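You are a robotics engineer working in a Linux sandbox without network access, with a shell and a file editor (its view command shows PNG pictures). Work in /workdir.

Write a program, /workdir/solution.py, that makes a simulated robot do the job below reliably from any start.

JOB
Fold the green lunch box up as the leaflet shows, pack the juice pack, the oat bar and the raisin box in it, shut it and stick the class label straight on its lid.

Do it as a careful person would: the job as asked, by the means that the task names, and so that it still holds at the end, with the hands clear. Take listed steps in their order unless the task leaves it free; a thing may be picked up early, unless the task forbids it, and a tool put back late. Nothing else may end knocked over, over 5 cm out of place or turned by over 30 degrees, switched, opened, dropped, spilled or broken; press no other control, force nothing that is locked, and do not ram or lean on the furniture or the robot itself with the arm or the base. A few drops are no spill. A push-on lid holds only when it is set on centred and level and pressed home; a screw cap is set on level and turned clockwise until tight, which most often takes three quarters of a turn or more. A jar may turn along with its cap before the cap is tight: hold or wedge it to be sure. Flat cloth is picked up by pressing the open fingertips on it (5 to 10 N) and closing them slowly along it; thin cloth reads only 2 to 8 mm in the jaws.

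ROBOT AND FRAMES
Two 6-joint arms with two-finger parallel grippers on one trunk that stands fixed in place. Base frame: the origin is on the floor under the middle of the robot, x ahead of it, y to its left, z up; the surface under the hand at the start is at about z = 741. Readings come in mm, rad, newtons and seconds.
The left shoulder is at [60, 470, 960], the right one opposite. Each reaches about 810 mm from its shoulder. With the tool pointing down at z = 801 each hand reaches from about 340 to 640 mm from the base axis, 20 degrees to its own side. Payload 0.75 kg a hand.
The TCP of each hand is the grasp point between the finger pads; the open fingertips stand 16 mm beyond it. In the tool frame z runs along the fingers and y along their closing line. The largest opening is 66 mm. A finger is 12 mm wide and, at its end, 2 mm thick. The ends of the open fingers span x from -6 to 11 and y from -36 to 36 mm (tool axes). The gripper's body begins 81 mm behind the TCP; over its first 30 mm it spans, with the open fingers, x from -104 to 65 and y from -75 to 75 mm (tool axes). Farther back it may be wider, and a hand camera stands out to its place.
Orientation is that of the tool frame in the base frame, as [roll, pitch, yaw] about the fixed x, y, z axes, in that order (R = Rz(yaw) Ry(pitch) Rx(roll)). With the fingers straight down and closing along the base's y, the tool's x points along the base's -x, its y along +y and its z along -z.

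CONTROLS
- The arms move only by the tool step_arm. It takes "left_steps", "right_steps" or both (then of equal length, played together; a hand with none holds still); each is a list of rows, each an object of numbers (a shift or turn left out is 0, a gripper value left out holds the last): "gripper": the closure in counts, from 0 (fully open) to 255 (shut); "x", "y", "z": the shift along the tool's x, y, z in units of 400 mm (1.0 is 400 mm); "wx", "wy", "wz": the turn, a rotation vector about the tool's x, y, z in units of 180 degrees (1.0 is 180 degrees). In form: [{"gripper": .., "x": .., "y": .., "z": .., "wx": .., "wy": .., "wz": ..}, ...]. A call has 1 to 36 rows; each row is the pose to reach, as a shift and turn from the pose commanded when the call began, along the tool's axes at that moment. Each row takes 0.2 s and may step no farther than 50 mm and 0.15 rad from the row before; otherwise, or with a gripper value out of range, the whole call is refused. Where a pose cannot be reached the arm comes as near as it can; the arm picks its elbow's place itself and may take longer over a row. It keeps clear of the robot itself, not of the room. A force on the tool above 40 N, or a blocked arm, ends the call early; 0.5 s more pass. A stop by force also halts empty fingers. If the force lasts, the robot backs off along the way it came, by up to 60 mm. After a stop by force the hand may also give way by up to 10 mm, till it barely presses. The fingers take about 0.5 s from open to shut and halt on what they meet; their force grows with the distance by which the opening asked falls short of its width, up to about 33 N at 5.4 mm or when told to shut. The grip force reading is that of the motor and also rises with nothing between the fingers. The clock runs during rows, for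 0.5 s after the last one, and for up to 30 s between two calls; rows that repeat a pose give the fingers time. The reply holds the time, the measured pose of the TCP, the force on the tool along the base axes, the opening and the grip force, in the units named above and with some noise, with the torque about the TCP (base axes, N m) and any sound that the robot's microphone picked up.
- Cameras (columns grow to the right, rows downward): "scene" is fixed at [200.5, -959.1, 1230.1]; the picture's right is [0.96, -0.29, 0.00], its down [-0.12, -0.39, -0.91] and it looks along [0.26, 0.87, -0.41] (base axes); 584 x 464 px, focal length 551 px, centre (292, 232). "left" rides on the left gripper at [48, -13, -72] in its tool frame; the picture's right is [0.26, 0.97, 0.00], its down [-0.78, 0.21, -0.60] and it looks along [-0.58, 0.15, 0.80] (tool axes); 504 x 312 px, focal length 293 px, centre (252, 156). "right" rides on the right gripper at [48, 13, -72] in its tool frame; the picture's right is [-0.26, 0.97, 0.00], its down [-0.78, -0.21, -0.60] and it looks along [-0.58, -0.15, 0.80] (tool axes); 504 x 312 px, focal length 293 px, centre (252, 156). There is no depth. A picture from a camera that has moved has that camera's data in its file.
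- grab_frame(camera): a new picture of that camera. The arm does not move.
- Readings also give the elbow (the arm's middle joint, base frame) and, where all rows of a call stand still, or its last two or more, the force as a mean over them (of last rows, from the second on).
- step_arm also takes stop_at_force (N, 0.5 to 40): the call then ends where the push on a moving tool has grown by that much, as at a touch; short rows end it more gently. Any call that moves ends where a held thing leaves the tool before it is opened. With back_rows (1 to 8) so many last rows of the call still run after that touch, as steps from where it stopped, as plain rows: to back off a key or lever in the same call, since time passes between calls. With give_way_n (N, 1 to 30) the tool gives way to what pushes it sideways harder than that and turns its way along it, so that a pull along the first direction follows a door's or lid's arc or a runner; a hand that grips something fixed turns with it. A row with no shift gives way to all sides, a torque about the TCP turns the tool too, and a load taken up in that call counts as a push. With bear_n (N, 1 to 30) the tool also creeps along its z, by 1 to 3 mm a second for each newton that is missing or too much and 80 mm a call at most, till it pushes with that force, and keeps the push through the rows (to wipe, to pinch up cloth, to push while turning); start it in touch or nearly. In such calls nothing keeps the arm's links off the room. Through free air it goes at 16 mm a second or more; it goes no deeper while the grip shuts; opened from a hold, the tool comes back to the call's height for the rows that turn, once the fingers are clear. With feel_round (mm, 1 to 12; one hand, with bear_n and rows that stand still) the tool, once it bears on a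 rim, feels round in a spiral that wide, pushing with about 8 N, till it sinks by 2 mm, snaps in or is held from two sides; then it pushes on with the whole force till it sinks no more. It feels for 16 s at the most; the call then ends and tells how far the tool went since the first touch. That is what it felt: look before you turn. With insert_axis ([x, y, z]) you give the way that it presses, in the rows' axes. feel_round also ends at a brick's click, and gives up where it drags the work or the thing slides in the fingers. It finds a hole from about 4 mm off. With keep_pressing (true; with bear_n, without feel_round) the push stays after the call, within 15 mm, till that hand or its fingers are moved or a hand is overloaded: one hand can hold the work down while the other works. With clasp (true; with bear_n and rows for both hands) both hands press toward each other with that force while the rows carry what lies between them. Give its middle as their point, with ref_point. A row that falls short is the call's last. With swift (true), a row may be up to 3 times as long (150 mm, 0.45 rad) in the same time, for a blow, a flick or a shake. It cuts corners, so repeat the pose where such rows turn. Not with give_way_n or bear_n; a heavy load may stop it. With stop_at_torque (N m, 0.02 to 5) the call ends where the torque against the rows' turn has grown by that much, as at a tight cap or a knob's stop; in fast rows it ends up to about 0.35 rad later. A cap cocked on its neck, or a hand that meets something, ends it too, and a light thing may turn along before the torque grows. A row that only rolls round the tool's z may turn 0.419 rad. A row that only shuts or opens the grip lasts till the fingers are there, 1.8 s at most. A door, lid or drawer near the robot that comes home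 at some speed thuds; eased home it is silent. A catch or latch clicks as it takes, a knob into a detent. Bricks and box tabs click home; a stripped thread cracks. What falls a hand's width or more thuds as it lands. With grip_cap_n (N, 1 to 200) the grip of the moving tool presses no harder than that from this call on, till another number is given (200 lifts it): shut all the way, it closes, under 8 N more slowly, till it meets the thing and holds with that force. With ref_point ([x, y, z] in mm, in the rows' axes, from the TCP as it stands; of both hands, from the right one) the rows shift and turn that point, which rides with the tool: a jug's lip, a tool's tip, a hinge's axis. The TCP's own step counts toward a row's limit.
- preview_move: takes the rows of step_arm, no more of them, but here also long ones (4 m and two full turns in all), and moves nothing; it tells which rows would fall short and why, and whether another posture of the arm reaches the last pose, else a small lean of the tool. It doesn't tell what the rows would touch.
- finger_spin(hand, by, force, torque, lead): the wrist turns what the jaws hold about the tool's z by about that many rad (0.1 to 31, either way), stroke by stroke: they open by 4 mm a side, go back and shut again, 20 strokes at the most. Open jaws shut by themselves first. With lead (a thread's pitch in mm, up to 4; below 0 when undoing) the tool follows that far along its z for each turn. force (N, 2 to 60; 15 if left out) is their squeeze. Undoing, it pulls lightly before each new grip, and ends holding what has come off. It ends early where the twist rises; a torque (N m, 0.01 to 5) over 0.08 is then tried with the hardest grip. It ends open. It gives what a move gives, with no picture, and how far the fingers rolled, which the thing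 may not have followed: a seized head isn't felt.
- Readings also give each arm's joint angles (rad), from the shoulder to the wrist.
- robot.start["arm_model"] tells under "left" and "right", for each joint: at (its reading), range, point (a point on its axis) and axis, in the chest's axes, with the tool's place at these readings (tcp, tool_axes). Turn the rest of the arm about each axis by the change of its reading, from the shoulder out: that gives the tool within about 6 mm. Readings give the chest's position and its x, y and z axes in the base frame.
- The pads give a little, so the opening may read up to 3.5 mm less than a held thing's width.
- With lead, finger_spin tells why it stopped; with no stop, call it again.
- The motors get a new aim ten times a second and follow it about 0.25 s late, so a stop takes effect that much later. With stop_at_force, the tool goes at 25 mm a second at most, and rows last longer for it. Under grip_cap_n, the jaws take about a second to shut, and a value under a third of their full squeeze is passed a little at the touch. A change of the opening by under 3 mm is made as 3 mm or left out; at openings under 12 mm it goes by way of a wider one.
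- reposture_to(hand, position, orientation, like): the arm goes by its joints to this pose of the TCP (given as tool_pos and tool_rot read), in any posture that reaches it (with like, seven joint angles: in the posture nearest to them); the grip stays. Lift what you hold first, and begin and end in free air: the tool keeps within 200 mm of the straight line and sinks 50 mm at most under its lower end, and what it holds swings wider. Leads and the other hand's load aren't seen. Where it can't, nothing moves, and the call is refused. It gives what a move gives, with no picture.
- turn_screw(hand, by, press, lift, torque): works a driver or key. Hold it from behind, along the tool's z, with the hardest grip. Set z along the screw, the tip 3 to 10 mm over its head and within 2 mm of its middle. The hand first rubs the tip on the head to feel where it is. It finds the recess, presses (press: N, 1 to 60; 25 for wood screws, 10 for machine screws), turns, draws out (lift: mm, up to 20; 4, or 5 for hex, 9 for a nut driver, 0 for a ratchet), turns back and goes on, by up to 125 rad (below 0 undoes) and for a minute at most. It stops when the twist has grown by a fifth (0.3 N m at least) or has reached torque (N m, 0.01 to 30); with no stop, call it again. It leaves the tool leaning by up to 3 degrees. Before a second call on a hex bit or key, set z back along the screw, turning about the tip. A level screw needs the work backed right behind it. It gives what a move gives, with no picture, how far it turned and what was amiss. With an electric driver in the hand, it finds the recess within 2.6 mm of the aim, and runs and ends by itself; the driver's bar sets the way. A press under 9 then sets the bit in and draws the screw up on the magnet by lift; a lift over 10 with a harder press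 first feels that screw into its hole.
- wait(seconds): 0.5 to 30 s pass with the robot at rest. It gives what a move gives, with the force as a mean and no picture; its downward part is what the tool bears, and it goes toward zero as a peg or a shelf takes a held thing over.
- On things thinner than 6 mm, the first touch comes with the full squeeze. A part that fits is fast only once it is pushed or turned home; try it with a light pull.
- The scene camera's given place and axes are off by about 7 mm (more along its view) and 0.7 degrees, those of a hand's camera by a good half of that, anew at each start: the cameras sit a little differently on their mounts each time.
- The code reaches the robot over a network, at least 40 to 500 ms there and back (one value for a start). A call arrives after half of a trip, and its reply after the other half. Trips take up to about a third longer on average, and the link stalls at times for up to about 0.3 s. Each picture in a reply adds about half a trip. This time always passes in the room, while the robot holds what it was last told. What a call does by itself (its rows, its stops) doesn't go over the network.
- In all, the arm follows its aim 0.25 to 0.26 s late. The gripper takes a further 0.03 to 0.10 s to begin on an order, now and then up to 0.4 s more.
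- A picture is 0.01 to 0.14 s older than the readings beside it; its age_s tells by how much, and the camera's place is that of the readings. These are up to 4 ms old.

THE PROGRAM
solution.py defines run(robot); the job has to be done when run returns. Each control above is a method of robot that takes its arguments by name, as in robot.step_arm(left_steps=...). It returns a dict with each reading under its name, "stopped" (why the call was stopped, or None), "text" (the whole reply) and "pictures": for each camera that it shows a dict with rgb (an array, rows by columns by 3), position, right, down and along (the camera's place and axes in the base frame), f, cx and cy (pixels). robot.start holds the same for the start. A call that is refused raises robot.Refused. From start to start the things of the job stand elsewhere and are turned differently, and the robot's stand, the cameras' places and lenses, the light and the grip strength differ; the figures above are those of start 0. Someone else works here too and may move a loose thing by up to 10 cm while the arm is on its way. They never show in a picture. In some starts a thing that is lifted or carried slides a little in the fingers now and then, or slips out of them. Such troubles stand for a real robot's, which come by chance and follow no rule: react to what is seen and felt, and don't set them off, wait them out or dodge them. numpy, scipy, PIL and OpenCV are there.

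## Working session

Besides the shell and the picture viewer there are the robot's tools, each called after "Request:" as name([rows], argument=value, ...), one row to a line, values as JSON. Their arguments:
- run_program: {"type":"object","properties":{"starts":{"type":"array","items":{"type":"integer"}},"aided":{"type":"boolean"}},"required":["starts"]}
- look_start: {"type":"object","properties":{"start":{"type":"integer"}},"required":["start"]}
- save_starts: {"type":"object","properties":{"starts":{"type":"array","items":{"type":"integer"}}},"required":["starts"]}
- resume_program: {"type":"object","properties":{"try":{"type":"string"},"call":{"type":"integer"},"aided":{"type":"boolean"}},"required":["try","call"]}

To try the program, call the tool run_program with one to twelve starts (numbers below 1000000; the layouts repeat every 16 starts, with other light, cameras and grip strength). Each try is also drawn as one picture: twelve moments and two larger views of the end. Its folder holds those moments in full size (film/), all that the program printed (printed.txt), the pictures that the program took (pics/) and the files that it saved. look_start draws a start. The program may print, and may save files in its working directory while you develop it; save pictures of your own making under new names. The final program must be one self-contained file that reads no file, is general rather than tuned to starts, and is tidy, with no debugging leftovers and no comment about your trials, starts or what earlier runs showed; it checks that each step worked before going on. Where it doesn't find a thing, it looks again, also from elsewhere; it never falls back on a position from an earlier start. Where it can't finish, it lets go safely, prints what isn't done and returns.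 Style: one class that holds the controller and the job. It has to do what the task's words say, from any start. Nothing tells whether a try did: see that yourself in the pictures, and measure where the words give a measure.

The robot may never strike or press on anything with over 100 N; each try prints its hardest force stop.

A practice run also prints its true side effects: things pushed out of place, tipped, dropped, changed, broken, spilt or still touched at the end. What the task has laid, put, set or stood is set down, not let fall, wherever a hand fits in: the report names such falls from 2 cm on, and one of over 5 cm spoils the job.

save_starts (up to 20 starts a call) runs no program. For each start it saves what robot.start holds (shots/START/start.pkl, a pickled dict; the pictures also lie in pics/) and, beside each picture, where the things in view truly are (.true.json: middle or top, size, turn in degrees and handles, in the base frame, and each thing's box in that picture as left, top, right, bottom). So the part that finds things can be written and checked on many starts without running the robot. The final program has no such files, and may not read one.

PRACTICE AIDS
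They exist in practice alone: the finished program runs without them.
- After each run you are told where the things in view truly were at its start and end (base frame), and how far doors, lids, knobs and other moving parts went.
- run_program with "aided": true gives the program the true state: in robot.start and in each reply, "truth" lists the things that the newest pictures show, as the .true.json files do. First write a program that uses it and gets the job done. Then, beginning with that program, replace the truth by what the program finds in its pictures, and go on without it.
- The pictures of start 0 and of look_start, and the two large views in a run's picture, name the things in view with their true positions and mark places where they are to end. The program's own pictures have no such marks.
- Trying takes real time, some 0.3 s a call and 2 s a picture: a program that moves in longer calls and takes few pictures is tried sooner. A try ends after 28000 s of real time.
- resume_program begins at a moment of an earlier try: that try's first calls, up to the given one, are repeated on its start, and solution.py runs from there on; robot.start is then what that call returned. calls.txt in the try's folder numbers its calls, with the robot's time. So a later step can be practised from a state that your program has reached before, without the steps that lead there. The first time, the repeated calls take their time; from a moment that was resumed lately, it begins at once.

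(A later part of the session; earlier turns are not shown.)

Request:
resume_program(try="083_start0", call=417, aided=true)

```text
start 0: the program ran to its end; ended at 972 s after 66 calls; force stops 0; side effects: none; picture: runs/084_start0/film.png
truly, at the start (base frame, mm): green lunch box middle [346.0, -134.0, 742.0], turned -60.0 degrees; juice pack middle [426.0, -389.0, 756.0], turned 12.0 degrees; green lunch box inside top [350.0, -132.0, 744.0], turned -60.0 degrees; oat bar middle [534.0, -466.0, 749.0], turned 138.0 degrees; raisin box middle [294.0, -412.0, 750.0], turned 49.0 degrees; class label middle [629.0, 252.0, 816.0], turned -122.0 degrees; green lunch box left outer wall middle [282.0, -24.0, 742.0], turned to -0.0 degrees (shut 90.0, open 0.0); green lunch box left wall top middle [266.0, 4.0, 742.0], turned to 0.0 degrees (shut 90.0, open 0.0); green lunch box left inner wall middle [250.0, 32.0, 742.0], turned to 0.0 degrees (shut 90.0, open 0.0); green lunch box left front ear middle [216.0, -72.0, 742.0], turned to -0.0 degrees (shut 90.0, open 0.0); green lunch box left back ear middle [358.0, 9.0, 742.0], turned to 0.0 degrees (shut 90.0, open 0.0); green lunch box front wall middle [274.0, -176.0, 742.0], turned to 0.0 degrees (shut 90.0, open 0.0); green lunch box back wall middle [418.0, -93.0, 742.0], turned to -0.0 degrees (shut 90.0, open 0.0); green lunch box left lid wing middle [435.0, 42.0, 742.0], turned to 0.0 degrees (shut 90.0, open 0.0); green lunch box right front ear middle [335.0, -278.0, 742.0], turned to -0.0 degrees (shut 90.0, open 0.0); green lunch box lid middle [489.0, -52.0, 742.0], turned to -0.0 degrees (shut 90.0, open 0.0)
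truly, at the end (base frame, mm): green lunch box middle [536.0, -189.0, 742.0], turned -37.0 degrees; juice pack middle [581.0, -217.0, 759.0], turned -37.0 degrees; green lunch box inside top [539.0, -186.0, 744.0], turned -37.0 degrees; oat bar middle [529.0, -196.0, 752.0], turned 143.0 degrees; raisin box middle [499.0, -153.0, 753.0], turned -39.0 degrees; class label middle [629.0, 252.0, 816.0], turned -122.0 degrees; green lunch box lid middle [570.0, -145.0, 853.0], turned to -0.9 degrees (shut 90.0, open 0.0); green lunch box front wall middle [503.0, -233.0, 771.0], turned to 89.2 degrees (shut 90.0, open 0.0); green lunch box back wall middle [569.0, -146.0, 771.0], turned to 89.4 degrees (shut 90.0, open 0.0); green lunch box left wall top middle [460.0, -132.0, 801.0], turned to 80.5 degrees (shut 90.0, open 0.0); green lunch box right wall top middle [612.0, -247.0, 801.0], turned to 82.4 degrees (shut 90.0, open 0.0); green lunch box tuck flap middle [571.0, -143.0, 930.0], turned to -0.3 degrees (shut 90.0, open 0.0); green lunch box left inner wall middle [463.0, -134.0, 773.0], turned to 98.7 degrees (shut 90.0, open 0.0); green lunch box left outer wall middle [457.0, -130.0, 772.0], turned to 89.6 degrees (shut 90.0, open 0.0); green lunch box right inner wall middle [609.0, -244.0, 773.0], turned to 96.8 degrees (shut 90.0, open 0.0); green lunch box left lid wing middle [485.0, -78.0, 853.0], turned to -6.5 degrees (shut 90.0, open 0.0)
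truly, parts that move: green lunch box left outer wall turns from 90 (shut) to 0 (open) degrees: -0 at the start, -0 to 89.6 on the way, 89.6 at the end; green lunch box left wall top turns from 90 (shut) to 0 (open) degrees: 0 at the start, 0 to 80.7 on the way, 80.5 at the end; green lunch box left inner wall turns from 90 (shut) to 0 (open) degrees: 0 at the start, 0 to 98.7 on the way, 98.7 at the end; green lunch box left front ear turns from 90 (shut) to 0 (open) degrees: -0 at the start, -0 to 89.5 on the way, 89.5 at the end; green lunch box left back ear turns from 90 (shut) to 0 (open) degrees: 0 at the start, 0 to 89.5 on the way, 89.5 at the end; green lunch box front wall turns from 90 (shut) to 0 (open) degrees: 0 at the start, 0 to 89.2 on the way, 89.2 at the end; green lunch box back wall turns from 90 (shut) to 0 (open) degrees: -0 at the start, -0 to 89.4 on the way, 89.4 at the end; green lunch box left lid wing turns from 90 (shut) to 0 (open) degrees: 0 at the start, -6.5 to 0 on the way, -6.5 at the end
```

```bash
cd /workdir; dev/o.sh
```

```text
# 084_start0
DO 422 t835 take the juice pack taking r 0 0 @541 -189 -56 r557/-86
  mv 423 err [-0.2 -0.8  0.1] F [ 1. -0.  3.] w 66/66.1 0 p0
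  mv 424 err [-1.5 -1.2 -1.3] F [0. 1. 2.] w 0/44.1 6 p0
  mv 425 err [-2.7 -1.7 -1.5] F [ 2.  1. -6.] w 0/44.1 6 p0
DO 428 t851 pack the juice pack laying r 51 @541 -188 -56 r558/-86
  mv 429 err [-1.2 -0.9 -0.3] F [-1. -9.  3.] w 0/44.1 6 p0
  mv 430 err [-0.9  0.1 -0.4] F [-0. -4.  2.] w 53/53.1 0 p0
  mv 431 err [ 0.1 -0.1  1.4] F [ 2. 11. -4.] w 53/53.1 0 p0
items jui [53.  5. 18.] 0 t0;
== MARK jui 433 t 858.8 cpu 2
DO 438 t868 take the raisin box taking r 0 0 @541 -189 -57 r557/-87
  mv 439 err [-0.1 -0.7  0.1] F [1. 2. 3.] w 66/66.1 0 p0
  mv 440 err [-0.5 -0.4 -0.2] F [0. 0. 2.] w 0/41.2 7 p0
  mv 441 err [-1.6 -1.1 -0.5] F [ 1. -0. -6.] w 0/41.5 5 p0
DO 445 t890 pack the raisin box laying r -51 @541 -188 -56 r558/-87
  mv 446 err [0.7 2.2 4.6] F [-1. -9.  8.] w 0/42.0 7 p0
  mv 447 err [0.7 2.2 4.6] F [0. 2. 0.] w 50/49.6 0 p0
  mv 448 err [ 0.3  0.5 -0.5] F [ 1. 10. -4.] w 50/49.6 0 p0
items jui [53.  5. 18.] 0 t0; rai [-51.   8.  12.] -2 t0;
== MARK rai 450 t 898.2 cpu 4
DO 456 t916 slide the box sliding r [87 87] 28 0 -1 @540 -188 -57 r557/-87
  mv 457 err [0.8 0.5 1.7] F [-0.  0.  2.] w 30/29.9 0 p0
  mv 458 err [-0.1  0.   0.7] F [ 1. 10.  0.] w 0/2.0 33 p0
  mv 459 err [-0.7 -0.5  1.7] F [ -3. -12.   4.] w 0/2.0 33 p0
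  mv 460 err [-0.7 -0.5  1.7] F [ -2. -11.   2.] w 0/2.0 33 p0
  mv 462 err [-0.  -0.7 -0. ] F [-0.  2. -6.] w 66/66.1 0 p0
obs5 464 sr FAIL 13/114 mv 0 0  | d[-4.1 -4.1 -0.5] -0.4 t0 fr=89 ro=90
DO 472 t951 take the oat bar taking r 0 0 @541 -190 -37 r557/-67
  mv 473 err [ 0.1 -0.9  0.1] F [-5. -3.  4.] w 58/58.0 0 p0
  mv 474 err [1.9 1.6 0.6] F [-5. -4.  4.] w 0/31.3 4 p0
  mv 475 err [-1.2  0.4 -0.4] F [ 2.  1. -6.] w 0/31.3 4 p0
DO 478 t963 pack the oat bar laying r -2 @541 -189 -37 r557/-67
  mv 479 err [1.8 2.6 5.5] F [-2. -5.  6.] w 0/31.3 5 p0
  mv 480 err [0.9 3.  4.5] F [1. 2. 0.] w 40/40.3 0 p0
  mv 481 err [-0.9 -0.3 -0.4] F [ 5. 10. -4.] w 40/40.3 0 p0
items jui [53.  5. 18.] 0 t0; oat [ -1. -10.  12.] 0 t0; rai [-51.   6.  12.] -2 t0;
== MARK oat 483 t 971.2 cpu 15
== MARK end 483 t 971.2 cpu 15
```

```bash
cd /workdir; ls runs/084_start0/pics/*right.png | tr '\n' ' ' | sed 's/runs.084_start0.pics.//g'; python3 dev/mont.py /tmp/m.png 4 0.6 0 $(ls runs/084_start0/pics/*right.png)
```

```text
469_right.png 472_right.png 474_right.png 480_right.png 485_right.png 488_right.png 490_right.png 497_right.png 502_right.png 505_right.png 508_right.png 516_right.png 518_right.png 522_right.png 524_right.png 530_right.png 535_right.png 
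```

View /tmp/m.png

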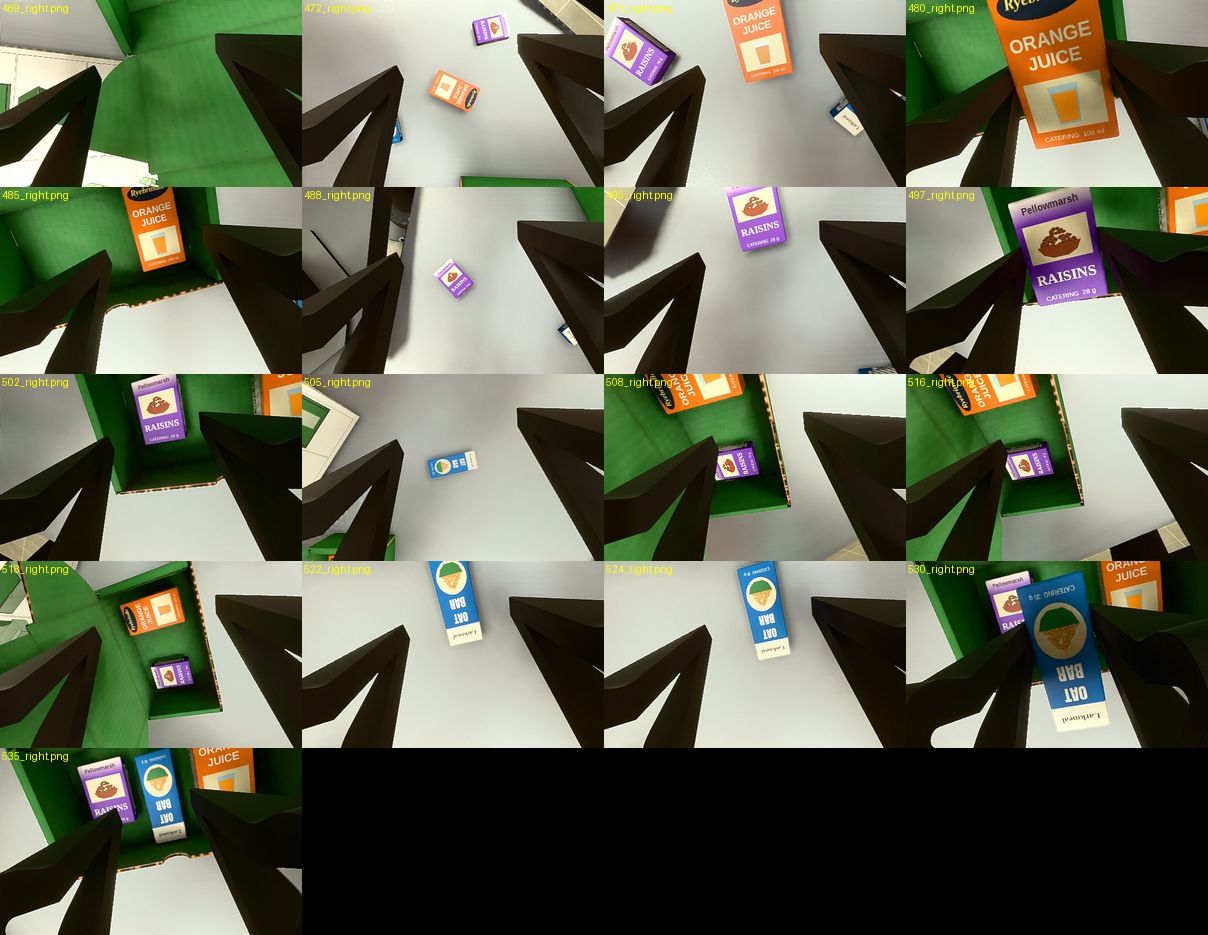

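```bash
cd /workdir; ls runs | tr '\n' ' ' | sed 's/_start/:/g'; cat > /tmp/fv.py <<'E'
import sys; sys.path.insert(0,'/workdir/dev')
from core import *
import os
def P(t): return shift(vec(*t['centre']))@turn(Z,t['yaw'])
S=[]
for d in sorted(glob.glob('/workdir/runs/0[6-9]*')):
    if not os.path.exists(d+'/log.pkl'): continue
    try: R=Replay(d.split('/')[-1])
    except Exception as e: continue
    for (n,cam),e in R.log['pics'].items():
        if cam=='scene' or len(e['state'])!=STATES: continue
        for name in FOOD:
            t=e['truth'].get(name)
            if t:
                v=vec(*t['centre'])-e['pic']['position']
                if norm(v)<360 and unit(v)@e['pic']['along']>0.9: S.append((d.split('/')[-1],n,cam,name,round(norm(v))))
pickle.dump(S,open('/tmp/fv.pkl','wb')); print(len(S),Counter(s[0] for s in S))
E
python3 /tmp/fv.py
```

```text
002:11 003:11 004:11 005:11 005:8 006:11 007:11 008:11 009:11 010:11 011:11 012:11 013:11 013:14 014:11 015:11 016:11 017:11 018:11 019:11 020:11 021:11 022:11 023:11 024:11 024:12 025:12 026:12 027:12 028:12 029:12 030:12 031:12 032:12 033:12 034:12 035:12 036:12 037:12 038:12 039:12 040:12 041:12 042:12 043:12 044:12 045:12 046:12 047:12 048:12 049:12 050:12 051:12 052:12 053:12 054:12 055:12 056:12 057:12 058:12 059:12 060:12 061:12 062:12 063:12 064:12 065:12 068:0 068:12 068:13 068:2 069:13 070:0 071:0 072:0 073:0 074:0 075:0 076:0 077:0 078:0 079:0 080:0 081:0 082:0 083:0 084:0 65 Counter({'084_start0': 21, '068_start0': 16, '068_start13': 7, '070_start0': 5, '080_start0': 5, '068_start12': 4, '077_start0': 4, '068_start2': 3})
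```

```bash
cd /workdir; cat > dev/src/80_shut.py <<'E'
    # ---- Shutting ----

    def turning_wing(self, side):
        """Like an ear, a wing is turned with the box pressed on the table."""
        x, name = SIDES[side], f'{side} wing'

        def plan(peak, lean, flip):
            footing = self.footing()
            ways = self.there_and_back(
                lambda angle, lid, heel: footing @ turn(-x * Y, heel, vec(100 * x, 0, 130)) @ inv(footing) @ self.pose_of(name, {name: angle, 'lid': lid}),
                [(self.angle(name), self.angle('lid'), 0), (max(self.angle(name), 20), 0, 3), (peak, 0, 4)], [(self.spring_back(peak), 0, 0)])
            return self.grip_legs(name, (133 * x, 196), 90 - x * lean, flip, *ways, depth=20)

        return self.bending(name, plan, choices(peak=(153,), lean=(15, 30, 0), flip=(1, -1)), [name, 'flap'], push=10)

    def curling_flap(self):
        def plan(peak, lid, lean, flip):
            ways = self.there_and_back(lambda lid, angle: self.pose_of('flap', {'lid': lid, 'flap': angle}),
                                       [(self.angle('lid'), self.angle('flap')), (lid, peak)], [(0, self.spring_back(peak))])
            return self.grip_legs('flap', (0.7 * lean, 271.3), 90 - lean, flip, *ways, depth=24)

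        return self.bending('flap', plan, choices(peak=(100,), lid=(-10,), lean=(0, 30, -30), flip=(1, -1)), push=6)

E
python3 - <<'E'
import sys; sys.path.insert(0,'/workdir/dev')
from ed import *
rep("""        self.move(legs['lead'])
        self.move(legs['lead'][-1:] * 2, push=push)
""","""        self.move(legs['lead'], push=push * early)
        self.move(legs['lead'][-1:] * 2, push=push)
""")
rep("def lead(self, legs, push=0.0):","def lead(self, legs, push=0.0, early=False):")
rep("moving=None, push=0.0, **more):","moving=None, push=0.0, early=False, **more):")
rep("if self.lead(legs, push) else","if self.lead(legs, push, early) else")
rep("[name, 'flap'], push=10)","[name, 'flap'], push=12, early=True)")
rep("flip=(1, -1)), push=6)","flip=(1, -1)), push=6, early=True)")
E
cat /tmp/p.py - > /tmp/b.py <<'E'
def test(j):
    j.cheat=True; j.trace=True
    for s in ('right','left'):
        j.perform(j.turning_wing(s)); j.mark(s)
    j.perform(j.curling_flap())
E
python3 dev/build.py 084 rai < /tmp/b.py; python3 dev/mock.py 0
```

```text
resume 084_start0 450
START 0 cpu 14 pics 45
DO 454 t11 slide the box sliding r [87 87] 28 0 1 @542 -188 -57 r558/-87
  > 456 t13 w30.0 p0 box -4 -6 1 0 fr=89 ba=89 lfe=90 lbe=89 lo=90 lt=81 li=99 lw=-6 rfe=90 rbe=90 ro=90 rt=82 ri=97
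DO 471 t24 fold the right wing turning_wing r 153 15 1 @502 -188 -77 r524/-109
== MARK right 484 t 36.4 cpu 8
DO 487 t39 slide the box sliding r [87 87] 28 0 1 @502 -188 -77 r524/-109
DO 503 t47 fold the left wing turning_wing r 153 0 -1 @462 -228 -67 r469/-98
== MARK left 516 t 60.0 cpu 14
DO 519 t65 fold the flap curling_flap r 100 -10 30 -1 @462 -228 -67 r469/-98
== MARK end 532 t 74.6 cpu 14
```

Request:
resume_program(try="084_start0", call=450, aided=true)

```text
start 0: the program ran to its end; ended at 1100 s after 98 calls; force stops 0; side effects: none; picture: runs/085_start0/film.png
truly, at the start (base frame, mm): green lunch box middle [346.0, -134.0, 742.0], turned -60.0 degrees; juice pack middle [426.0, -389.0, 756.0], turned 12.0 degrees; green lunch box inside top [350.0, -132.0, 744.0], turned -60.0 degrees; oat bar middle [534.0, -466.0, 749.0], turned 138.0 degrees; raisin box middle [294.0, -412.0, 750.0], turned 49.0 degrees; class label middle [629.0, 252.0, 816.0], turned -122.0 degrees; green lunch box left outer wall middle [282.0, -24.0, 742.0], turned to -0.0 degrees (shut 90.0, open 0.0); green lunch box left wall top middle [266.0, 4.0, 742.0], turned to 0.0 degrees (shut 90.0, open 0.0); green lunch box left inner wall middle [250.0, 32.0, 742.0], turned to 0.0 degrees (shut 90.0, open 0.0); green lunch box left front ear middle [216.0, -72.0, 742.0], turned to -0.0 degrees (shut 90.0, open 0.0); green lunch box left back ear middle [358.0, 9.0, 742.0], turned to 0.0 degrees (shut 90.0, open 0.0); green lunch box front wall middle [274.0, -176.0, 742.0], turned to 0.0 degrees (shut 90.0, open 0.0); green lunch box back wall middle [418.0, -93.0, 742.0], turned to -0.0 degrees (shut 90.0, open 0.0); green lunch box left lid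 wing middle [435.0, 42.0, 742.0], turned to 0.0 degrees (shut 90.0, open 0.0); green lunch box right front ear middle [335.0, -278.0, 742.0], turned to -0.0 degrees (shut 90.0, open 0.0); green lunch box lid middle [489.0, -52.0, 742.0], turned to -0.0 degrees (shut 90.0, open 0.0)
truly, at the end (base frame, mm): green lunch box middle [523.0, -165.0, 742.0], turned 11.0 degrees; juice pack middle [575.0, -149.0, 759.0], turned 10.0 degrees; green lunch box inside top [523.0, -161.0, 744.0], turned 11.0 degrees; oat bar middle [534.0, -466.0, 749.0], turned 138.0 degrees; raisin box middle [472.0, -167.0, 753.0], turned 10.0 degrees; class label middle [629.0, 252.0, 816.0], turned -122.0 degrees; green lunch box tuck flap middle [518.0, -136.0, 920.0], turned to 53.1 degrees (shut 90.0, open 0.0); green lunch box left lid wing middle [418.0, -148.0, 853.0], turned to 51.3 degrees (shut 90.0, open 0.0); green lunch box lid middle [514.0, -114.0, 853.0], turned to 1.3 degrees (shut 90.0, open 0.0); green lunch box left wall top middle [430.0, -182.0, 801.0], turned to 80.4 degrees (shut 90.0, open 0.0); green lunch box front wall middle [533.0, -218.0, 771.0], turned to 89.5 degrees (shut 90.0, open 0.0); green lunch box right lid wing middle [612.0, -114.0, 853.0], turned to 62.4 degrees (shut 90.0, open 0.0); green lunch box left outer wall middle [426.0, -183.0, 772.0], turned to 89.6 degrees (shut 90.0, open 0.0); green lunch box right wall top middle [617.0, -147.0, 801.0], turned to 82.3 degrees (shut 90.0, open 0.0); green lunch box back wall middle [513.0, -112.0, 771.0], turned to 90.6 degrees (shut 90.0, open 0.0); green lunch box right inner wall middle [613.0, -148.0, 773.0], turned to 96.9 degrees (shut 90.0, open 0.0)
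truly, parts that move: green lunch box left outer wall turns from 90 (shut) to 0 (open) degrees: -0 at the start, -0 to 89.6 on the way, 89.6 at the end; green lunch box left wall top turns from 90 (shut) to 0 (open) degrees: 0 at the start, 0 to 80.6 on the way, 80.4 at the end; green lunch box left inner wall turns from 90 (shut) to 0 (open) degrees: 0 at the start, 0 to 98.8 on the way, 98.8 at the end; green lunch box left front ear turns from 90 (shut) to 0 (open) degrees: -0 at the start, -0 to 89.5 on the way, 89.5 at the end; green lunch box left back ear turns from 90 (shut) to 0 (open) degrees: 0 at the start, 0 to 89.5 on the way, 89.5 at the end; green lunch box front wall turns from 90 (shut) to 0 (open) degrees: 0 at the start, 0 to 89.5 on the way, 89.5 at the end; green lunch box back wall turns from 90 (shut) to 0 (open) degrees: -0 at the start, -0 to 90.6 on the way, 90.6 at the end; green lunch box left lid wing turns from 90 (shut) to 0 (open) degrees: 0 at the start, -6.5 to 109 on the way, 51.3 at the end
```

```bash
cd /workdir; dev/o.sh
```

```text
# 085_start0
DO 454 t920 slide the box sliding r [87 87] 28 0 1 @542 -187 -56 r559/-87
  > 456 t922 w29.9 p0 box -4 -6 0 0 fr=89 ba=89 lfe=90 lbe=89 lo=90 lt=81 li=99 lw=-6 rfe=90 rbe=90 ro=90 rt=82 ri=97
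DO 471 t949 fold the right wing turning_wing r 153 15 1 @502 -187 -76 r525/-109
  > 477 t960 w2.3 p12 box -21 48 -29 0 lid=4 fl=-10 rw=122
  > 482 t974 w65.8 p0 box -21 46 -31 0 lid=-1 fl=-1 rw=62
== MARK right 484 t 974.5 cpu 11
DO 487 t988 slide the box sliding r [87 87] 28 0 1 @546 -154 -106 r580/-139
DO 503 t1013 fold the left wing turning_wing r 153 0 -1 @465 -213 -55 r480/-87
  > 509 t1025 w2.3 p12 box 11 73 43 0 lid=3 fl=-6 lw=109
  > 514 t1039 w65.8 p0 box 12 70 44 0 lid=-1 fl=-1 lw=51
== MARK left 516 t 1039.1 cpu 21
DO 519 t1052 slide the box sliding r [88 88] 28 0 1 @535 -182 -11 r555/-42
DO 535 t1076 fold the flap curling_flap r 100 -10 -30 -1 @534 -181 9 r555/-22
  > 539 t1082 w1.7 p0 box -5 1 0 0 fl=1
  > 541 t1086 w1.7 p6 box -4 14 1 3 lid=3 fl=90
  > 546 t1099 w65.8 p0 box -9 17 2 0 lid=1 fl=53
== MARK end 548 t 1099.2 cpu 30
```

```bash
cd /workdir; python3 - <<'E'
import sys; sys.path.insert(0,'/workdir/dev')
from ed import *
rep("(max(self.angle(name), 20), 0, 3), (peak, 0, 4)], [(self.spring_back(peak), 0, 0)])","(self.angle(name), -30, 1), (peak, -30, 4)], [(95, -20, 1), (self.spring_back(peak), -5, 0)])")
rep("[name, 'flap'], push=12, early=True)","[name, 'flap'])")
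s=open('dev/harness.py').read()
s=s.replace("""    def move(s,w,*a,**k):
""","""    chunk=0
    def move(s,w,*a,**k):
        if s.chunk and len(w)>s.chunk+2:
            p=k.get('push',0); p0=s.push
            for i in range(0,len(w),s.chunk): s.move(w[i:i+s.chunk],*a,**dict(k,push=p and p0+(p-p0)*min(1,(i+s.chunk)/len(w))))
            return
""")
open('dev/harness.py','w').write(s)
E
cat /tmp/p.py - > /tmp/b.py <<'E'
def traced(j,r,chunk=0):
    def act(legs,**v):
        j.variant=v; j.trace=True; j.chunk=chunk
        try: r.act(legs,**v)
        finally: j.trace=False; j.chunk=0
    return r._replace(act=act)
def test(j):
    j.cheat=True
    for s in ('right','left'):
        j.perform(traced(j,j.turning_wing(s),7)); j.mark(s)
    j.perform(traced(j,j.curling_flap()))
E
sed -n '/^def traced/,/_replace/p' /tmp/b.py >> /tmp/p.py
python3 dev/build.py 084 rai < /tmp/b.py; python3 dev/mock.py 0
```

```text
resume 084_start0 450
START 0 cpu 15 pics 47
DO 454 t11 slide the box sliding r [87 87] 28 0 1 @542 -188 -57 r558/-87
DO 465 t25 fold the right wing turning_wing r 153 15 1 @442 -208 -107 r463/-141
  > 467 t26 w30.0 p0 box -46 83 51 0 fr=89 ba=89 lfe=90 lbe=89 lo=90 lt=81 li=99 lw=-6 rfe=90 rbe=90 ro=90 rt=82 ri=97
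== MARK right 490 t 40.0 cpu 8
DO 493 t44 slide the box sliding r [87 87] 28 0 -1 @442 -208 -107 r463/-141
DO 504 t56 fold the left wing turning_wing r 153 0 -1 @362 -288 -117 r352/-148
== MARK left 529 t 71.4 cpu 16
DO 532 t75 fold the flap curling_flap r 100 -10 0 1 @362 -288 -117 r352/-148
== MARK end 545 t 85.0 cpu 16
```

Request:
resume_program(try="084_start0", call=450, aided=true)

```text
start 0: the program ran to its end; ended at 1086 s after 95 calls; force stops 0; side effects: none; picture: runs/086_start0/film.png
truly, at the start (base frame, mm): green lunch box middle [346.0, -134.0, 742.0], turned -60.0 degrees; juice pack middle [426.0, -389.0, 756.0], turned 12.0 degrees; green lunch box inside top [350.0, -132.0, 744.0], turned -60.0 degrees; oat bar middle [534.0, -466.0, 749.0], turned 138.0 degrees; raisin box middle [294.0, -412.0, 750.0], turned 49.0 degrees; class label middle [629.0, 252.0, 816.0], turned -122.0 degrees; green lunch box left outer wall middle [282.0, -24.0, 742.0], turned to -0.0 degrees (shut 90.0, open 0.0); green lunch box left wall top middle [266.0, 4.0, 742.0], turned to 0.0 degrees (shut 90.0, open 0.0); green lunch box left inner wall middle [250.0, 32.0, 742.0], turned to 0.0 degrees (shut 90.0, open 0.0); green lunch box left front ear middle [216.0, -72.0, 742.0], turned to -0.0 degrees (shut 90.0, open 0.0); green lunch box left back ear middle [358.0, 9.0, 742.0], turned to 0.0 degrees (shut 90.0, open 0.0); green lunch box front wall middle [274.0, -176.0, 742.0], turned to 0.0 degrees (shut 90.0, open 0.0); green lunch box back wall middle [418.0, -93.0, 742.0], turned to -0.0 degrees (shut 90.0, open 0.0); green lunch box left lid wing middle [435.0, 42.0, 742.0], turned to 0.0 degrees (shut 90.0, open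 0.0); green lunch box right front ear middle [335.0, -278.0, 742.0], turned to -0.0 degrees (shut 90.0, open 0.0); green lunch box lid middle [489.0, -52.0, 742.0], turned to -0.0 degrees (shut 90.0, open 0.0)
truly, at the end (base frame, mm): green lunch box middle [330.0, -274.0, 742.0], turned -118.0 degrees; juice pack middle [315.0, -328.0, 759.0], turned -118.0 degrees; oat bar middle [534.0, -466.0, 749.0], turned 138.0 degrees; raisin box middle [376.0, -234.0, 753.0], turned -118.0 degrees; class label middle [629.0, 252.0, 816.0], turned -122.0 degrees; green lunch box tuck flap middle [356.0, -288.0, 920.0], turned to 51.0 degrees (shut 90.0, open 0.0); green lunch box lid middle [376.0, -298.0, 853.0], turned to 1.6 degrees (shut 90.0, open 0.0); green lunch box left lid wing middle [400.0, -208.0, 853.0], turned to 77.6 degrees (shut 90.0, open 0.0); green lunch box right lid wing middle [315.0, -369.0, 853.0], turned to 80.8 degrees (shut 90.0, open 0.0); green lunch box front wall middle [282.0, -249.0, 771.0], turned to 90.1 degrees (shut 90.0, open 0.0); green lunch box left wall top middle [374.0, -190.0, 801.0], turned to 80.5 degrees (shut 90.0, open 0.0); green lunch box right wall top middle [285.0, -359.0, 801.0], turned to 82.3 degrees (shut 90.0, open 0.0); green lunch box left inner wall middle [372.0, -193.0, 773.0], turned to 98.7 degrees (shut 90.0, open 0.0); green lunch box back wall middle [377.0, -299.0, 771.0], turned to 90.4 degrees (shut 90.0, open 0.0); green lunch box left outer wall middle [375.0, -187.0, 772.0], turned to 89.6 degrees (shut 90.0, open 0.0); green lunch box right outer wall middle [284.0, -362.0, 772.0], turned to 89.6 degrees (shut 90.0, open 0.0)
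truly, parts that move: green lunch box left outer wall turns from 90 (shut) to 0 (open) degrees: -0 at the start, -0 to 89.6 on the way, 89.6 at the end; green lunch box left wall top turns from 90 (shut) to 0 (open) degrees: 0 at the start, 0 to 80.6 on the way, 80.5 at the end; green lunch box left inner wall turns from 90 (shut) to 0 (open) degrees: 0 at the start, 0 to 98.7 on the way, 98.7 at the end; green lunch box left front ear turns from 90 (shut) to 0 (open) degrees: -0 at the start, -0 to 89.5 on the way, 89.5 at the end; green lunch box left back ear turns from 90 (shut) to 0 (open) degrees: 0 at the start, 0 to 89.5 on the way, 89.5 at the end; green lunch box front wall turns from 90 (shut) to 0 (open) degrees: 0 at the start, 0 to 90.1 on the way, 90.1 at the end; green lunch box back wall turns from 90 (shut) to 0 (open) degrees: -0 at the start, -0 to 90.4 on the way, 90.4 at the end; green lunch box left lid wing turns from 90 (shut) to 0 (open) degrees: 0 at the start, -6.5 to 131.2 on the way, 77.6 at the end
```

```bash
cd /workdir; dev/o.sh
```

```text
# 086_start0
DO 454 t919 slide the box sliding r [87 87] 28 0 1 @542 -187 -56 r559/-87
DO 465 t948 fold the right wing turning_wing r 153 15 1 @441 -206 -106 r463/-141
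  > 467 t950 w29.9 p0 box 1 -6 0 0 fr=89 ba=89 lfe=90 lbe=90 lo=90 lt=81 li=99 lw=-6 rfe=90 rbe=90 ro=90 rt=82 ri=97
  > 471 t955 w1.7 p0 box -0 -13 -4 24 lid=-6 rw=9
  > 473 t957 w1.7 p0 box -1 -14 -4 24 rw=49
  > 475 t959 w2.0 p0 box -0 -13 -4 23 rw=91
  > 477 t962 w2.0 p0 box -8 -17 -8 34 lid=-0 fl=-8 rw=127
  > 479 t963 w2.0 p0 box -27 -14 -16 42 lid=3 fl=-12 rw=136
  > 484 t976 w2.0 p0 box -23 -19 -15 33 lid=-4 fl=-2 rw=106
  > 486 t979 w1.7 p0 box -4 -33 -3 17 rw=89
  > 488 t982 w65.5 p0 box -4 -36 -3 0 lid=-1 rw=81
== MARK right 490 t 981.5 cpu 11
DO 493 t996 slide the box sliding r [90 90] 28 0 1 @412 -192 -109 r448/-147
DO 504 t1020 fold the left wing turning_wing r 153 0 -1 @331 -273 -108 r335/-144
  > 510 t1028 w2.0 p0 box 6 -10 5 26 lid=-4
  > 512 t1030 w2.0 p0 box 7 -12 6 27 lw=33
  > 514 t1032 w2.0 p0 box 5 -11 5 25 lw=76
  > 516 t1035 w2.0 p0 box 11 -13 9 34 lid=1 fl=-7 lw=114
  > 518 t1036 w2.0 p0 box 39 -5 22 46 lid=3 fl=-10 lw=131
  > 523 t1050 w2.0 p0 box 32 -18 18 39 lid=-3 fl=-2 lw=102
  > 525 t1052 w2.0 p0 box 9 -37 5 21 lw=86
  > 527 t1055 w66.1 p0 box -3 -19 -8 0 lw=78
== MARK left 529 t 1055.3 cpu 21
DO 532 t1061 fold the flap curling_flap r 100 -10 0 1 @317 -265 -116 r329/-155
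  > 536 t1067 w1.7 p0 box 1 -3 0 0 lid=-1
  > 538 t1071 w2.0 p6 box 1 18 -1 3 lid=5 fl=87
  > 543 t1085 w66.1 p0 box 2 15 -2 0 lid=2 fl=51
== MARK end 545 t 1085.1 cpu 22
```

```bash
cd /workdir; python3 - <<'E'
import sys; sys.path.insert(0,'/workdir/dev')
from ed import *
put('80','''
    def doubling_flap(self):
        """One fingertip pushes the flap down, then the jaws squeeze it against the lid."""
        def plan(**place):
            at = self.across('flap', base=self.pose_of('lid', {'lid': 10}), **place)

            def pushing(angle, behind):
                tip = polar(36, angle) + polar(CARD / 2, angle - 90)
                return at(tip, -5, tip[1] + behind, INNER)

            return dict(enter=[at(vec(height, 10), -15, 44, INNER) for height in (80, 35)],
                        push=[pushing(*key) for key in ((60, 14), (90, 14), (112, 14), (130, 5), (148, 2))],
                        squeeze=[at(vec(-32, 3), -2, wide) for wide in (16, 12, 8, 4)],
                        leave=[at(vec(-30, -4), -5, OPEN, OUTER), at(vec(50, -4), -5, OPEN, OUTER)])

        def act(legs, **_):
            self.move(legs['enter'], stride=15)
            self.bear_down(legs['push'], 12, stride=5, dwell=1)
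            self.insist(legs['squeeze'], dwell=2)
            self.wait(SETTING_TIME)
            self.insist(legs['leave'], stride=10)
            self.expect({'flap': 105})

        return Stroke('double the flap', plan, act, choices(along=(0,), pitch=(0, 20, -20), flip=(1, -1)), ['flap', 'lid'])

    def closing(self):
        def plan(**place):
            at = self.across('lid', **place)
            return dict(enter=[at(vec(170, -25), -20, 0), at(vec(85, -25), -20, 0)],
                        push=[at(polar(80, angle) + polar(CARD / 2, angle - 90), min(angle - 35, 0), 0) for angle in (10, 20, 28, 36, 45, 55, 62, 70, 80, 90)],
                        leave=[at(vec(120, 80), 0, 0)])

        def act(legs, **_):
            self.move(legs['enter'], stride=15)
            self.bear_down(legs['push'], 12, stride=5, dwell=1)
            self.insist(legs['push'][-1:], push=12)
            self.wait(SETTING_TIME)
            self.insist(legs['leave'], stride=10)
            self.expect({'lid': 90}, 2)

        return Stroke('shut the lid', plan, act, choices(along=(0,), pitch=(0, 20, -20), flip=(1, -1)), self.carried_by('lid'))
''')
E
cat /tmp/p.py - > /tmp/b.py <<'E'
def test(j):
    j.cheat=True
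    j.perform(traced(j,j.doubling_flap())); j.mark('flap')
    j.perform(traced(j,j.closing()))
E
python3 dev/build.py 086 end < /tmp/b.py; python3 dev/mock.py 0
```

```text
resume 086_start0 545
START 0 cpu 1 pics 37
DO 548 t3 double the flap doubling_flap r 0 0 1 @332 -275 -118 r335/-153
  > 550 t4 w44.0 p0 box 1 -2 0 0 fr=90 ba=90 lid=2 fl=51 lfe=90 lbe=90 lo=90 lt=80 li=99 lw=78 rfe=90 rbe=90 ro=90 rt=82 ri=97 rw=81
== MARK flap 579 t 14.8 cpu 1
DO 582 t16 shut the lid closing r 0 0 1 @332 -275 -118 r335/-153
== MARK end 615 t 29.6 cpu 1
```

Request:
resume_program(try="086_start0", call=545, aided=true)

```text
start 0: the program ran to its end; ended at 1148 s after 64 calls; force stops 1, the hardest at 45 N; side effects: lunch box flap is still touched; picture: runs/087_start0/film.png
truly, at the start (base frame, mm): green lunch box middle [346.0, -134.0, 742.0], turned -60.0 degrees; juice pack middle [426.0, -389.0, 756.0], turned 12.0 degrees; green lunch box inside top [350.0, -132.0, 744.0], turned -60.0 degrees; oat bar middle [534.0, -466.0, 749.0], turned 138.0 degrees; raisin box middle [294.0, -412.0, 750.0], turned 49.0 degrees; class label middle [629.0, 252.0, 816.0], turned -122.0 degrees; green lunch box left outer wall middle [282.0, -24.0, 742.0], turned to -0.0 degrees (shut 90.0, open 0.0); green lunch box left wall top middle [266.0, 4.0, 742.0], turned to 0.0 degrees (shut 90.0, open 0.0); green lunch box left inner wall middle [250.0, 32.0, 742.0], turned to 0.0 degrees (shut 90.0, open 0.0); green lunch box left front ear middle [216.0, -72.0, 742.0], turned to -0.0 degrees (shut 90.0, open 0.0); green lunch box left back ear middle [358.0, 9.0, 742.0], turned to 0.0 degrees (shut 90.0, open 0.0); green lunch box front wall middle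 [274.0, -176.0, 742.0], turned to 0.0 degrees (shut 90.0, open 0.0); green lunch box back wall middle [418.0, -93.0, 742.0], turned to -0.0 degrees (shut 90.0, open 0.0); green lunch box left lid wing middle [435.0, 42.0, 742.0], turned to 0.0 degrees (shut 90.0, open 0.0); green lunch box right front ear middle [335.0, -278.0, 742.0], turned to -0.0 degrees (shut 90.0, open 0.0); green lunch box lid middle [489.0, -52.0, 742.0], turned to -0.0 degrees (shut 90.0, open 0.0)
truly, at the end (base frame, mm): green lunch box middle [248.0, -223.0, 742.0], turned -101.0 degrees; juice pack middle [247.0, -280.0, 759.0], turned -101.0 degrees; oat bar middle [534.0, -466.0, 749.0], turned 138.0 degrees; class label middle [629.0, 252.0, 816.0], turned -122.0 degrees; green lunch box lid middle [283.0, -230.0, 850.0], turned to 17.7 degrees (shut 90.0, open 0.0); green lunch box back wall middle [300.0, -233.0, 771.0], turned to 91.3 degrees (shut 90.0, open 0.0); green lunch box right lid wing middle [246.0, -315.0, 844.0], turned to 80.7 degrees (shut 90.0, open 0.0); green lunch box tuck flap middle [245.0, -222.0, 885.0], turned to 104.1 degrees (shut 90.0, open 0.0); green lunch box right wall top middle [229.0, -316.0, 801.0], turned to 82.3 degrees (shut 90.0, open 0.0); green lunch box right outer wall middle [229.0, -320.0, 772.0], turned to 89.6 degrees (shut 90.0, open 0.0); green lunch box front wall middle [195.0, -212.0, 771.0], turned to 90.1 degrees (shut 90.0, open 0.0); green lunch box left inner wall middle [266.0, -133.0, 773.0], turned to 98.8 degrees (shut 90.0, open 0.0)
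truly, parts that move: green lunch box left outer wall turns from 90 (shut) to 0 (open) degrees: -0 at the start, -0 to 89.6 on the way, 89.6 at the end; green lunch box left wall top turns from 90 (shut) to 0 (open) degrees: 0 at the start, 0 to 80.6 on the way, 80.4 at the end; green lunch box left inner wall turns from 90 (shut) to 0 (open) degrees: 0 at the start, 0 to 98.8 on the way, 98.8 at the end; green lunch box left front ear turns from 90 (shut) to 0 (open) degrees: -0 at the start, -0 to 89.5 on the way, 89.5 at the end; green lunch box left back ear turns from 90 (shut) to 0 (open) degrees: 0 at the start, 0 to 0 on the way, 0 at the end; green lunch box front wall turns from 90 (shut) to 0 (open) degrees: 0 at the start, 0 to 90.1 on the way, 90.1 at the end; green lunch box back wall turns from 90 (shut) to 0 (open) degrees: -0 at the start, -0 to 91.3 on the way, 91.3 at the end; green lunch box left lid wing turns from 90 (shut) to 0 (open) degrees: 0 at the start, -6.5 to 131.2 on the way, 77.6 at the end
```

```bash
cd /workdir; dev/o.sh
```

```text
# 087_start0
DO 548 t1090 double the flap doubling_flap r 0 0 1 @334 -275 -118 r336/-153
  > 550 t1092 w44.1 p0 box 1 -3 0 0 fr=90 ba=90 lid=2 fl=51 lfe=90 lbe=90 lo=90 lt=80 li=99 lw=78 rfe=90 rbe=90 ro=90 rt=82 ri=97 rw=81
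  > 552 t1094 w44.1 p0 box 1 -3 0 0 lid=6 fl=66
  > 554 t1096 w50.2 p0 box 1 -3 0 0 fl=91
  > 556 t1097 w50.2 p0 box 1 -3 0 0 fl=111
  > 558 t1099 w33.6 p0 box 1 -3 0 0 fl=128
  > 560 t1101 w21.2 p0 box 2 -4 0 0 fl=148
  ! 561 stopped in row 3 (right hand): the held thing left the tool
  > 562 t1102 w15.1 p0 box 2 -4 0 0 lid=4 fl=160
  ! 565 stopped in row 2 (right hand): the held thing left the tool
  > 566 t1105 w11.3 p0 box 2 -5 0 0 fl=165
  ! 569 stopped in row 2 (right hand): the held thing left the tool
  > 570 t1107 w7.5 p0 box 2 -5 0 0 fl=172
  > 577 t1121 w66.1 p0 box 2 -7 1 0 lid=2 fl=104
== MARK flap 581 t 1123.2 cpu 2
DO 585 t1127 shut the lid closing r 0 0 1 @331 -272 -117 r336/-154
  > 591 t1134 w0.0 p0 box 3 -24 2 0 lid=4
  > 595 t1137 w0.0 p0 box 4 -49 3 0 lid=7
  > 601 t1142 w0.0 p0 box 1 -75 5 0 lid=11
  > 603 t1143 w0.0 p0 box -1 -81 8 0 lid=13
  > 607 t1146 w0.0 p0 box -5 -94 15 0 lid=16
  ! 608 stopped in row 1 (right hand): the force on the tool passed its limit at 45 N (the readings are from after the
  > 609 t1148 w0.0 p0 box -5 -96 16 0 lid=18
test:1794 perform:1754 perform:903 act:1752 act:1788 act:1669 bear_down:405 insist:365 move:1734 move:358 drive:333 Setback('stopped in row 1 (right hand): the force on the tool passed its limit at 45
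== MARK end 609 t 1147.6 cpu 2
```

```bash
cd /workdir; python3 - <<'E'
import sys; sys.path.insert(0,'/workdir/dev')
from ed import *
drop('closing','doubling_flap')
put('80','''
    def tucking(self):
        """One fingertip pushes the flap down, and the jaws double it against the lid and lead both down till the flap is inside."""
        def plan(**place):
            def at(lid, *waypoint):
                return self.across('flap', base=self.pose_of('lid', {'lid': lid}), **place)(*waypoint)

            def pushing(angle, behind):
                tip = polar(36, angle) + polar(CARD / 2, angle - 90)
                return at(10, tip, -5, tip[1] + behind, INNER)

            def leading(lid, lean, opening):
                return at(lid, vec(-32, -CARD / 2), lean, opening, OUTER)

            return dict(enter=[at(10, vec(height, 10), -15, 44, INNER) for height in (80, 35)],
                        push=[pushing(*key) for key in ((60, 14), (90, 14), (112, 14), (130, 5), (148, 2))],
                        squeeze=[leading(10, -2, opening) for opening in (14, 5)],
                        lead=[leading(*key) for key in ((20, -2, 5), (27, -2, 5), (34, -2, 5), (41, -2, 5), (54, -14, 18), (68, -26, 31),
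                                                        (72, -50, 38), (76, -85, 38), (83, -95, 38), (90, -102, 38))],
                        leave=[at(90, vec(-32, -70), -90, 38, OUTER)])

        def act(legs, **_):
            self.move(legs['enter'], stride=15)
            self.bear_down(legs['push'], 12, stride=5, dwell=1)
            self.insist(legs['squeeze'], dwell=2)
            self.wait(SETTING_TIME)
            self.bear_down(legs['lead'], 14, stride=5, dwell=1)
            self.insist(legs['lead'][-1:], push=12)
            self.wait(SETTING_TIME)
            self.insist(legs['leave'], stride=10)
            self.state = self.bent({'flap': 90})
            self.expect({'lid': 90}, 2)

        return Stroke('shut the lid', plan, act, choices(along=(0,), pitch=(0, 20, -20), flip=(1, -1)), self.carried_by('lid'))
''')
E
cat /tmp/p.py - > /tmp/b.py <<'E'
def test(j):
    j.cheat=True
    j.perform(traced(j,j.tucking())); j.wait(20); j.S('later')
E
python3 dev/build.py 086 end < /tmp/b.py; python3 dev/mock.py 0; ls runs/087_start0/film
```

```text
resume 086_start0 545
START 0 cpu 0 pics 31
DO 548 t3 shut the lid tucking r 0 0 1 @332 -275 -118 r335/-153
  > 550 t4 w44.0 p0 box 1 -2 0 0 fr=90 ba=90 lid=2 fl=51 lfe=90 lbe=90 lo=90 lt=80 li=99 lw=78 rfe=90 rbe=90 ro=90 rt=82 ri=97 rw=81
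later 606 t22 w38.0 p0 box 1 -2 0 0
== MARK end 606 t 22.4 cpu 1

00_899s.png
01_1053s.png
02_1094s.png
03_1099s.png
04_1104s.png
05_1107s.png
06_1123s.png
07_1130s.png
08_1136s.png
09_1140s.png
10_1145s.png
11_1148s.png
```

```bash
cd /workdir; python3 dev/mont.py /tmp/m.png 2 1 0 $(ls runs/087_start0/pics/*scene.png | tail -2)
```

```text
(no output)
```

View /tmp/m.png

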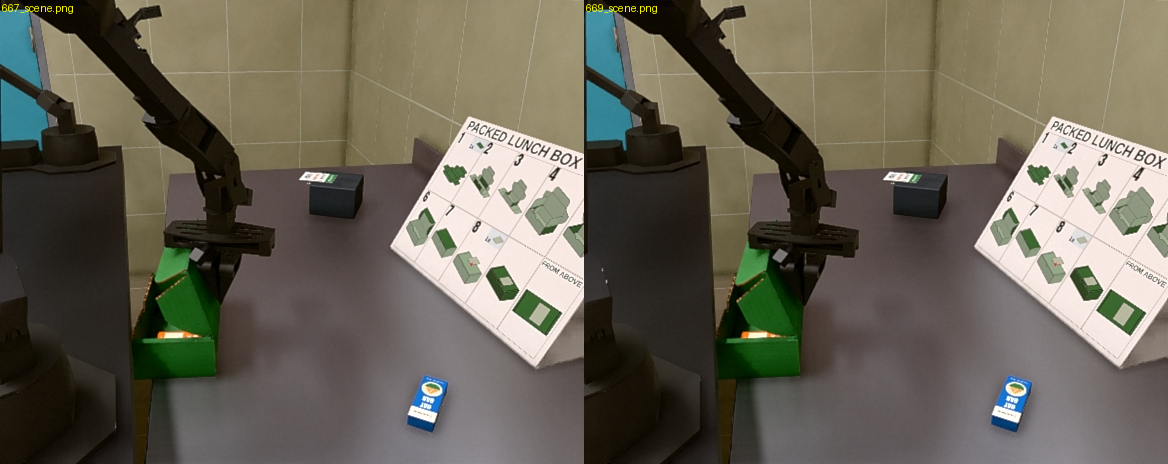

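Request:
resume_program(try="086_start0", call=545, aided=true)

```text
start 0: the program ran to its end; ended at 1168 s after 55 calls; force stops 0; side effects: none; picture: runs/088_start0/film.png
truly, at the start (base frame, mm): green lunch box middle [346.0, -134.0, 742.0], turned -60.0 degrees; juice pack middle [426.0, -389.0, 756.0], turned 12.0 degrees; green lunch box inside top [350.0, -132.0, 744.0], turned -60.0 degrees; oat bar middle [534.0, -466.0, 749.0], turned 138.0 degrees; raisin box middle [294.0, -412.0, 750.0], turned 49.0 degrees; class label middle [629.0, 252.0, 816.0], turned -122.0 degrees; green lunch box left outer wall middle [282.0, -24.0, 742.0], turned to -0.0 degrees (shut 90.0, open 0.0); green lunch box left wall top middle [266.0, 4.0, 742.0], turned to 0.0 degrees (shut 90.0, open 0.0); green lunch box left inner wall middle [250.0, 32.0, 742.0], turned to 0.0 degrees (shut 90.0, open 0.0); green lunch box left front ear middle [216.0, -72.0, 742.0], turned to -0.0 degrees (shut 90.0, open 0.0); green lunch box left back ear middle [358.0, 9.0, 742.0], turned to 0.0 degrees (shut 90.0, open 0.0); green lunch box front wall middle [274.0, -176.0, 742.0], turned to 0.0 degrees (shut 90.0, open 0.0); green lunch box back wall middle [418.0, -93.0, 742.0], turned to -0.0 degrees (shut 90.0, open 0.0); green lunch box left lid wing middle [435.0, 42.0, 742.0], turned to 0.0 degrees (shut 90.0, open 0.0); green lunch box right front ear middle [335.0, -278.0, 742.0], turned to -0.0 degrees (shut 90.0, open 0.0); green lunch box lid middle [489.0, -52.0, 742.0], turned to -0.0 degrees (shut 90.0, open 0.0)
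truly, at the end (base frame, mm): oat bar middle [534.0, -466.0, 749.0], turned 138.0 degrees; class label middle [629.0, 252.0, 816.0], turned -122.0 degrees; green lunch box tuck flap middle [284.0, -249.0, 819.0], turned to 104.5 degrees (shut 90.0, open 0.0); green lunch box lid middle [330.0, -273.0, 822.0], turned to 63.8 degrees (shut 90.0, open 0.0); green lunch box front wall middle [277.0, -246.0, 771.0], turned to 89.5 degrees (shut 90.0, open 0.0); green lunch box right lid wing middle [282.0, -346.0, 803.0], turned to 88.3 degrees (shut 90.0, open 0.0); green lunch box left wall top middle [369.0, -186.0, 801.0], turned to 80.4 degrees (shut 90.0, open 0.0); green lunch box right wall top middle [282.0, -355.0, 800.0], turned to 90.0 degrees (shut 90.0, open 0.0); green lunch box back wall middle [373.0, -295.0, 771.0], turned to 91.3 degrees (shut 90.0, open 0.0); green lunch box left front ear middle [342.0, -172.0, 770.0], turned to 89.5 degrees (shut 90.0, open 0.0); green lunch box left outer wall middle [371.0, -183.0, 772.0], turned to 89.6 degrees (shut 90.0, open 0.0); green lunch box right outer wall middle [280.0, -358.0, 772.0], turned to 89.5 degrees (shut 90.0, open 0.0)
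truly, parts that move: green lunch box left outer wall turns from 90 (shut) to 0 (open) degrees: -0 at the start, -0 to 89.6 on the way, 89.6 at the end; green lunch box left wall top turns from 90 (shut) to 0 (open) degrees: 0 at the start, 0 to 80.5 on the way, 80.4 at the end; green lunch box left inner wall turns from 90 (shut) to 0 (open) degrees: 0 at the start, 0 to 98.8 on the way, 98.7 at the end; green lunch box left front ear turns from 90 (shut) to 0 (open) degrees: -0 at the start, -0 to 89.5 on the way, 89.5 at the end; green lunch box left back ear turns from 90 (shut) to 0 (open) degrees: 0 at the start, 0 to 0 on the way, 0 at the end; green lunch box front wall turns from 90 (shut) to 0 (open) degrees: 0 at the start, 0 to 90.1 on the way, 89.5 at the end; green lunch box back wall turns from 90 (shut) to 0 (open) degrees: -0 at the start, -0 to 91.3 on the way, 91.3 at the end; green lunch box left lid wing turns from 90 (shut) to 0 (open) degrees: 0 at the start, 0 to 77.6 on the way, 77.6 at the end
```

```bash
cd /workdir; dev/o.sh
```

```text
# 088_start0
DO 548 t1090 shut the lid tucking r 0 0 1 @334 -274 -118 r336/-153
  > 550 t1092 w44.1 p0 box 1 -3 0 0 fr=90 ba=90 lid=2 fl=51 lfe=90 lbe=90 lo=90 lt=80 li=99 lw=78 rfe=90 rbe=90 ro=90 rt=82 ri=97 rw=81
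  > 552 t1094 w44.1 p0 box 1 -3 0 0 lid=6 fl=67
  > 554 t1096 w50.2 p0 box 1 -3 0 0 fl=91
  > 556 t1097 w50.2 p0 box 1 -3 0 0 lid=8 fl=110
  > 558 t1099 w33.6 p0 box 1 -3 0 0 fl=129
  ! 559 stopped in row 4 (right hand): the held thing left the tool
  > 560 t1101 w20.9 p0 box 1 -3 0 0 fl=149
  > 564 t1104 w13.9 p0 box 0 -6 1 0 lid=4 fl=160
  > 566 t1105 w6.4 p0 box 1 -6 1 0 fl=172
  > 569 t1116 w6.7 p0 box 0 -4 0 0 lid=13
  > 571 t1117 w6.7 p10 box 0 -4 0 0 lid=14
  > 573 t1118 w6.7 p10 box 0 -4 0 0 lid=22
  > 575 t1119 w6.4 p14 box 0 -4 0 0 lid=23
  > 577 t1121 w6.7 p14 box 0 -4 0 0 lid=30 rt=91 rw=83
  > 579 t1122 w6.4 p14 box 0 -4 0 0 lid=39 rw=87
  > 581 t1125 w18.3 p14 box 2 -5 0 0 lid=51 fl=154
  > 583 t1127 w30.2 p14 box 1 -6 0 0 lid=66 fl=135
  > 585 t1129 w39.4 p14 box 1 -8 0 0 lid=68 fl=116
  > 587 t1132 w39.7 p14 box 0 -10 1 0 lid=72 fl=111
  > 589 t1133 w37.4 p14 box -0 -9 1 0 lid=81 fl=103 rw=89
  > 591 t1135 w37.4 p14 box -0 -9 1 0 lid=88
  > 596 t1146 w37.4 p0 box -0 -9 1 0 lid=64
later 600 t1168 w37.4 p0 box 2 -4 0 0
== MARK end 600 t 1168.0 cpu 2
```

```bash
cd /workdir; cat /tmp/p.py - > /tmp/b.py <<'E'
def test(j):
    j.cheat=True
    j.perform(j.tucking()); j.S('after'); j.verbose=1; j.trace=True
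    def at(x,y,z): return j.at_tip(j.footing()@frame(vec(x,y,z),-Z,j.footing()[:3,:3].T@j.tool()[:3,1]),0)
    for x in (30,):
        j.move([at(x,-42,125)])
        j.bear_down([at(x,-42,z) for z in (100,85,70,61)],10,stride=6)
        for p in (8,14,20,26,32): j.insist([at(x,-42,61)],push=p,dwell=3)
        j.wait(5); j.snap(j.hand)
        j.insist([at(x,-42,125)])
    j.wait(5); j.S('later')
E
python3 dev/build.py 086 end < /tmp/b.py; python3 dev/mock.py 0 | tail -3
```

```text
resume 086_start0 545
later 605 t30 w2.2 p0 box 1 -2 0 0
== MARK end 605 t 30.0 cpu 1
```

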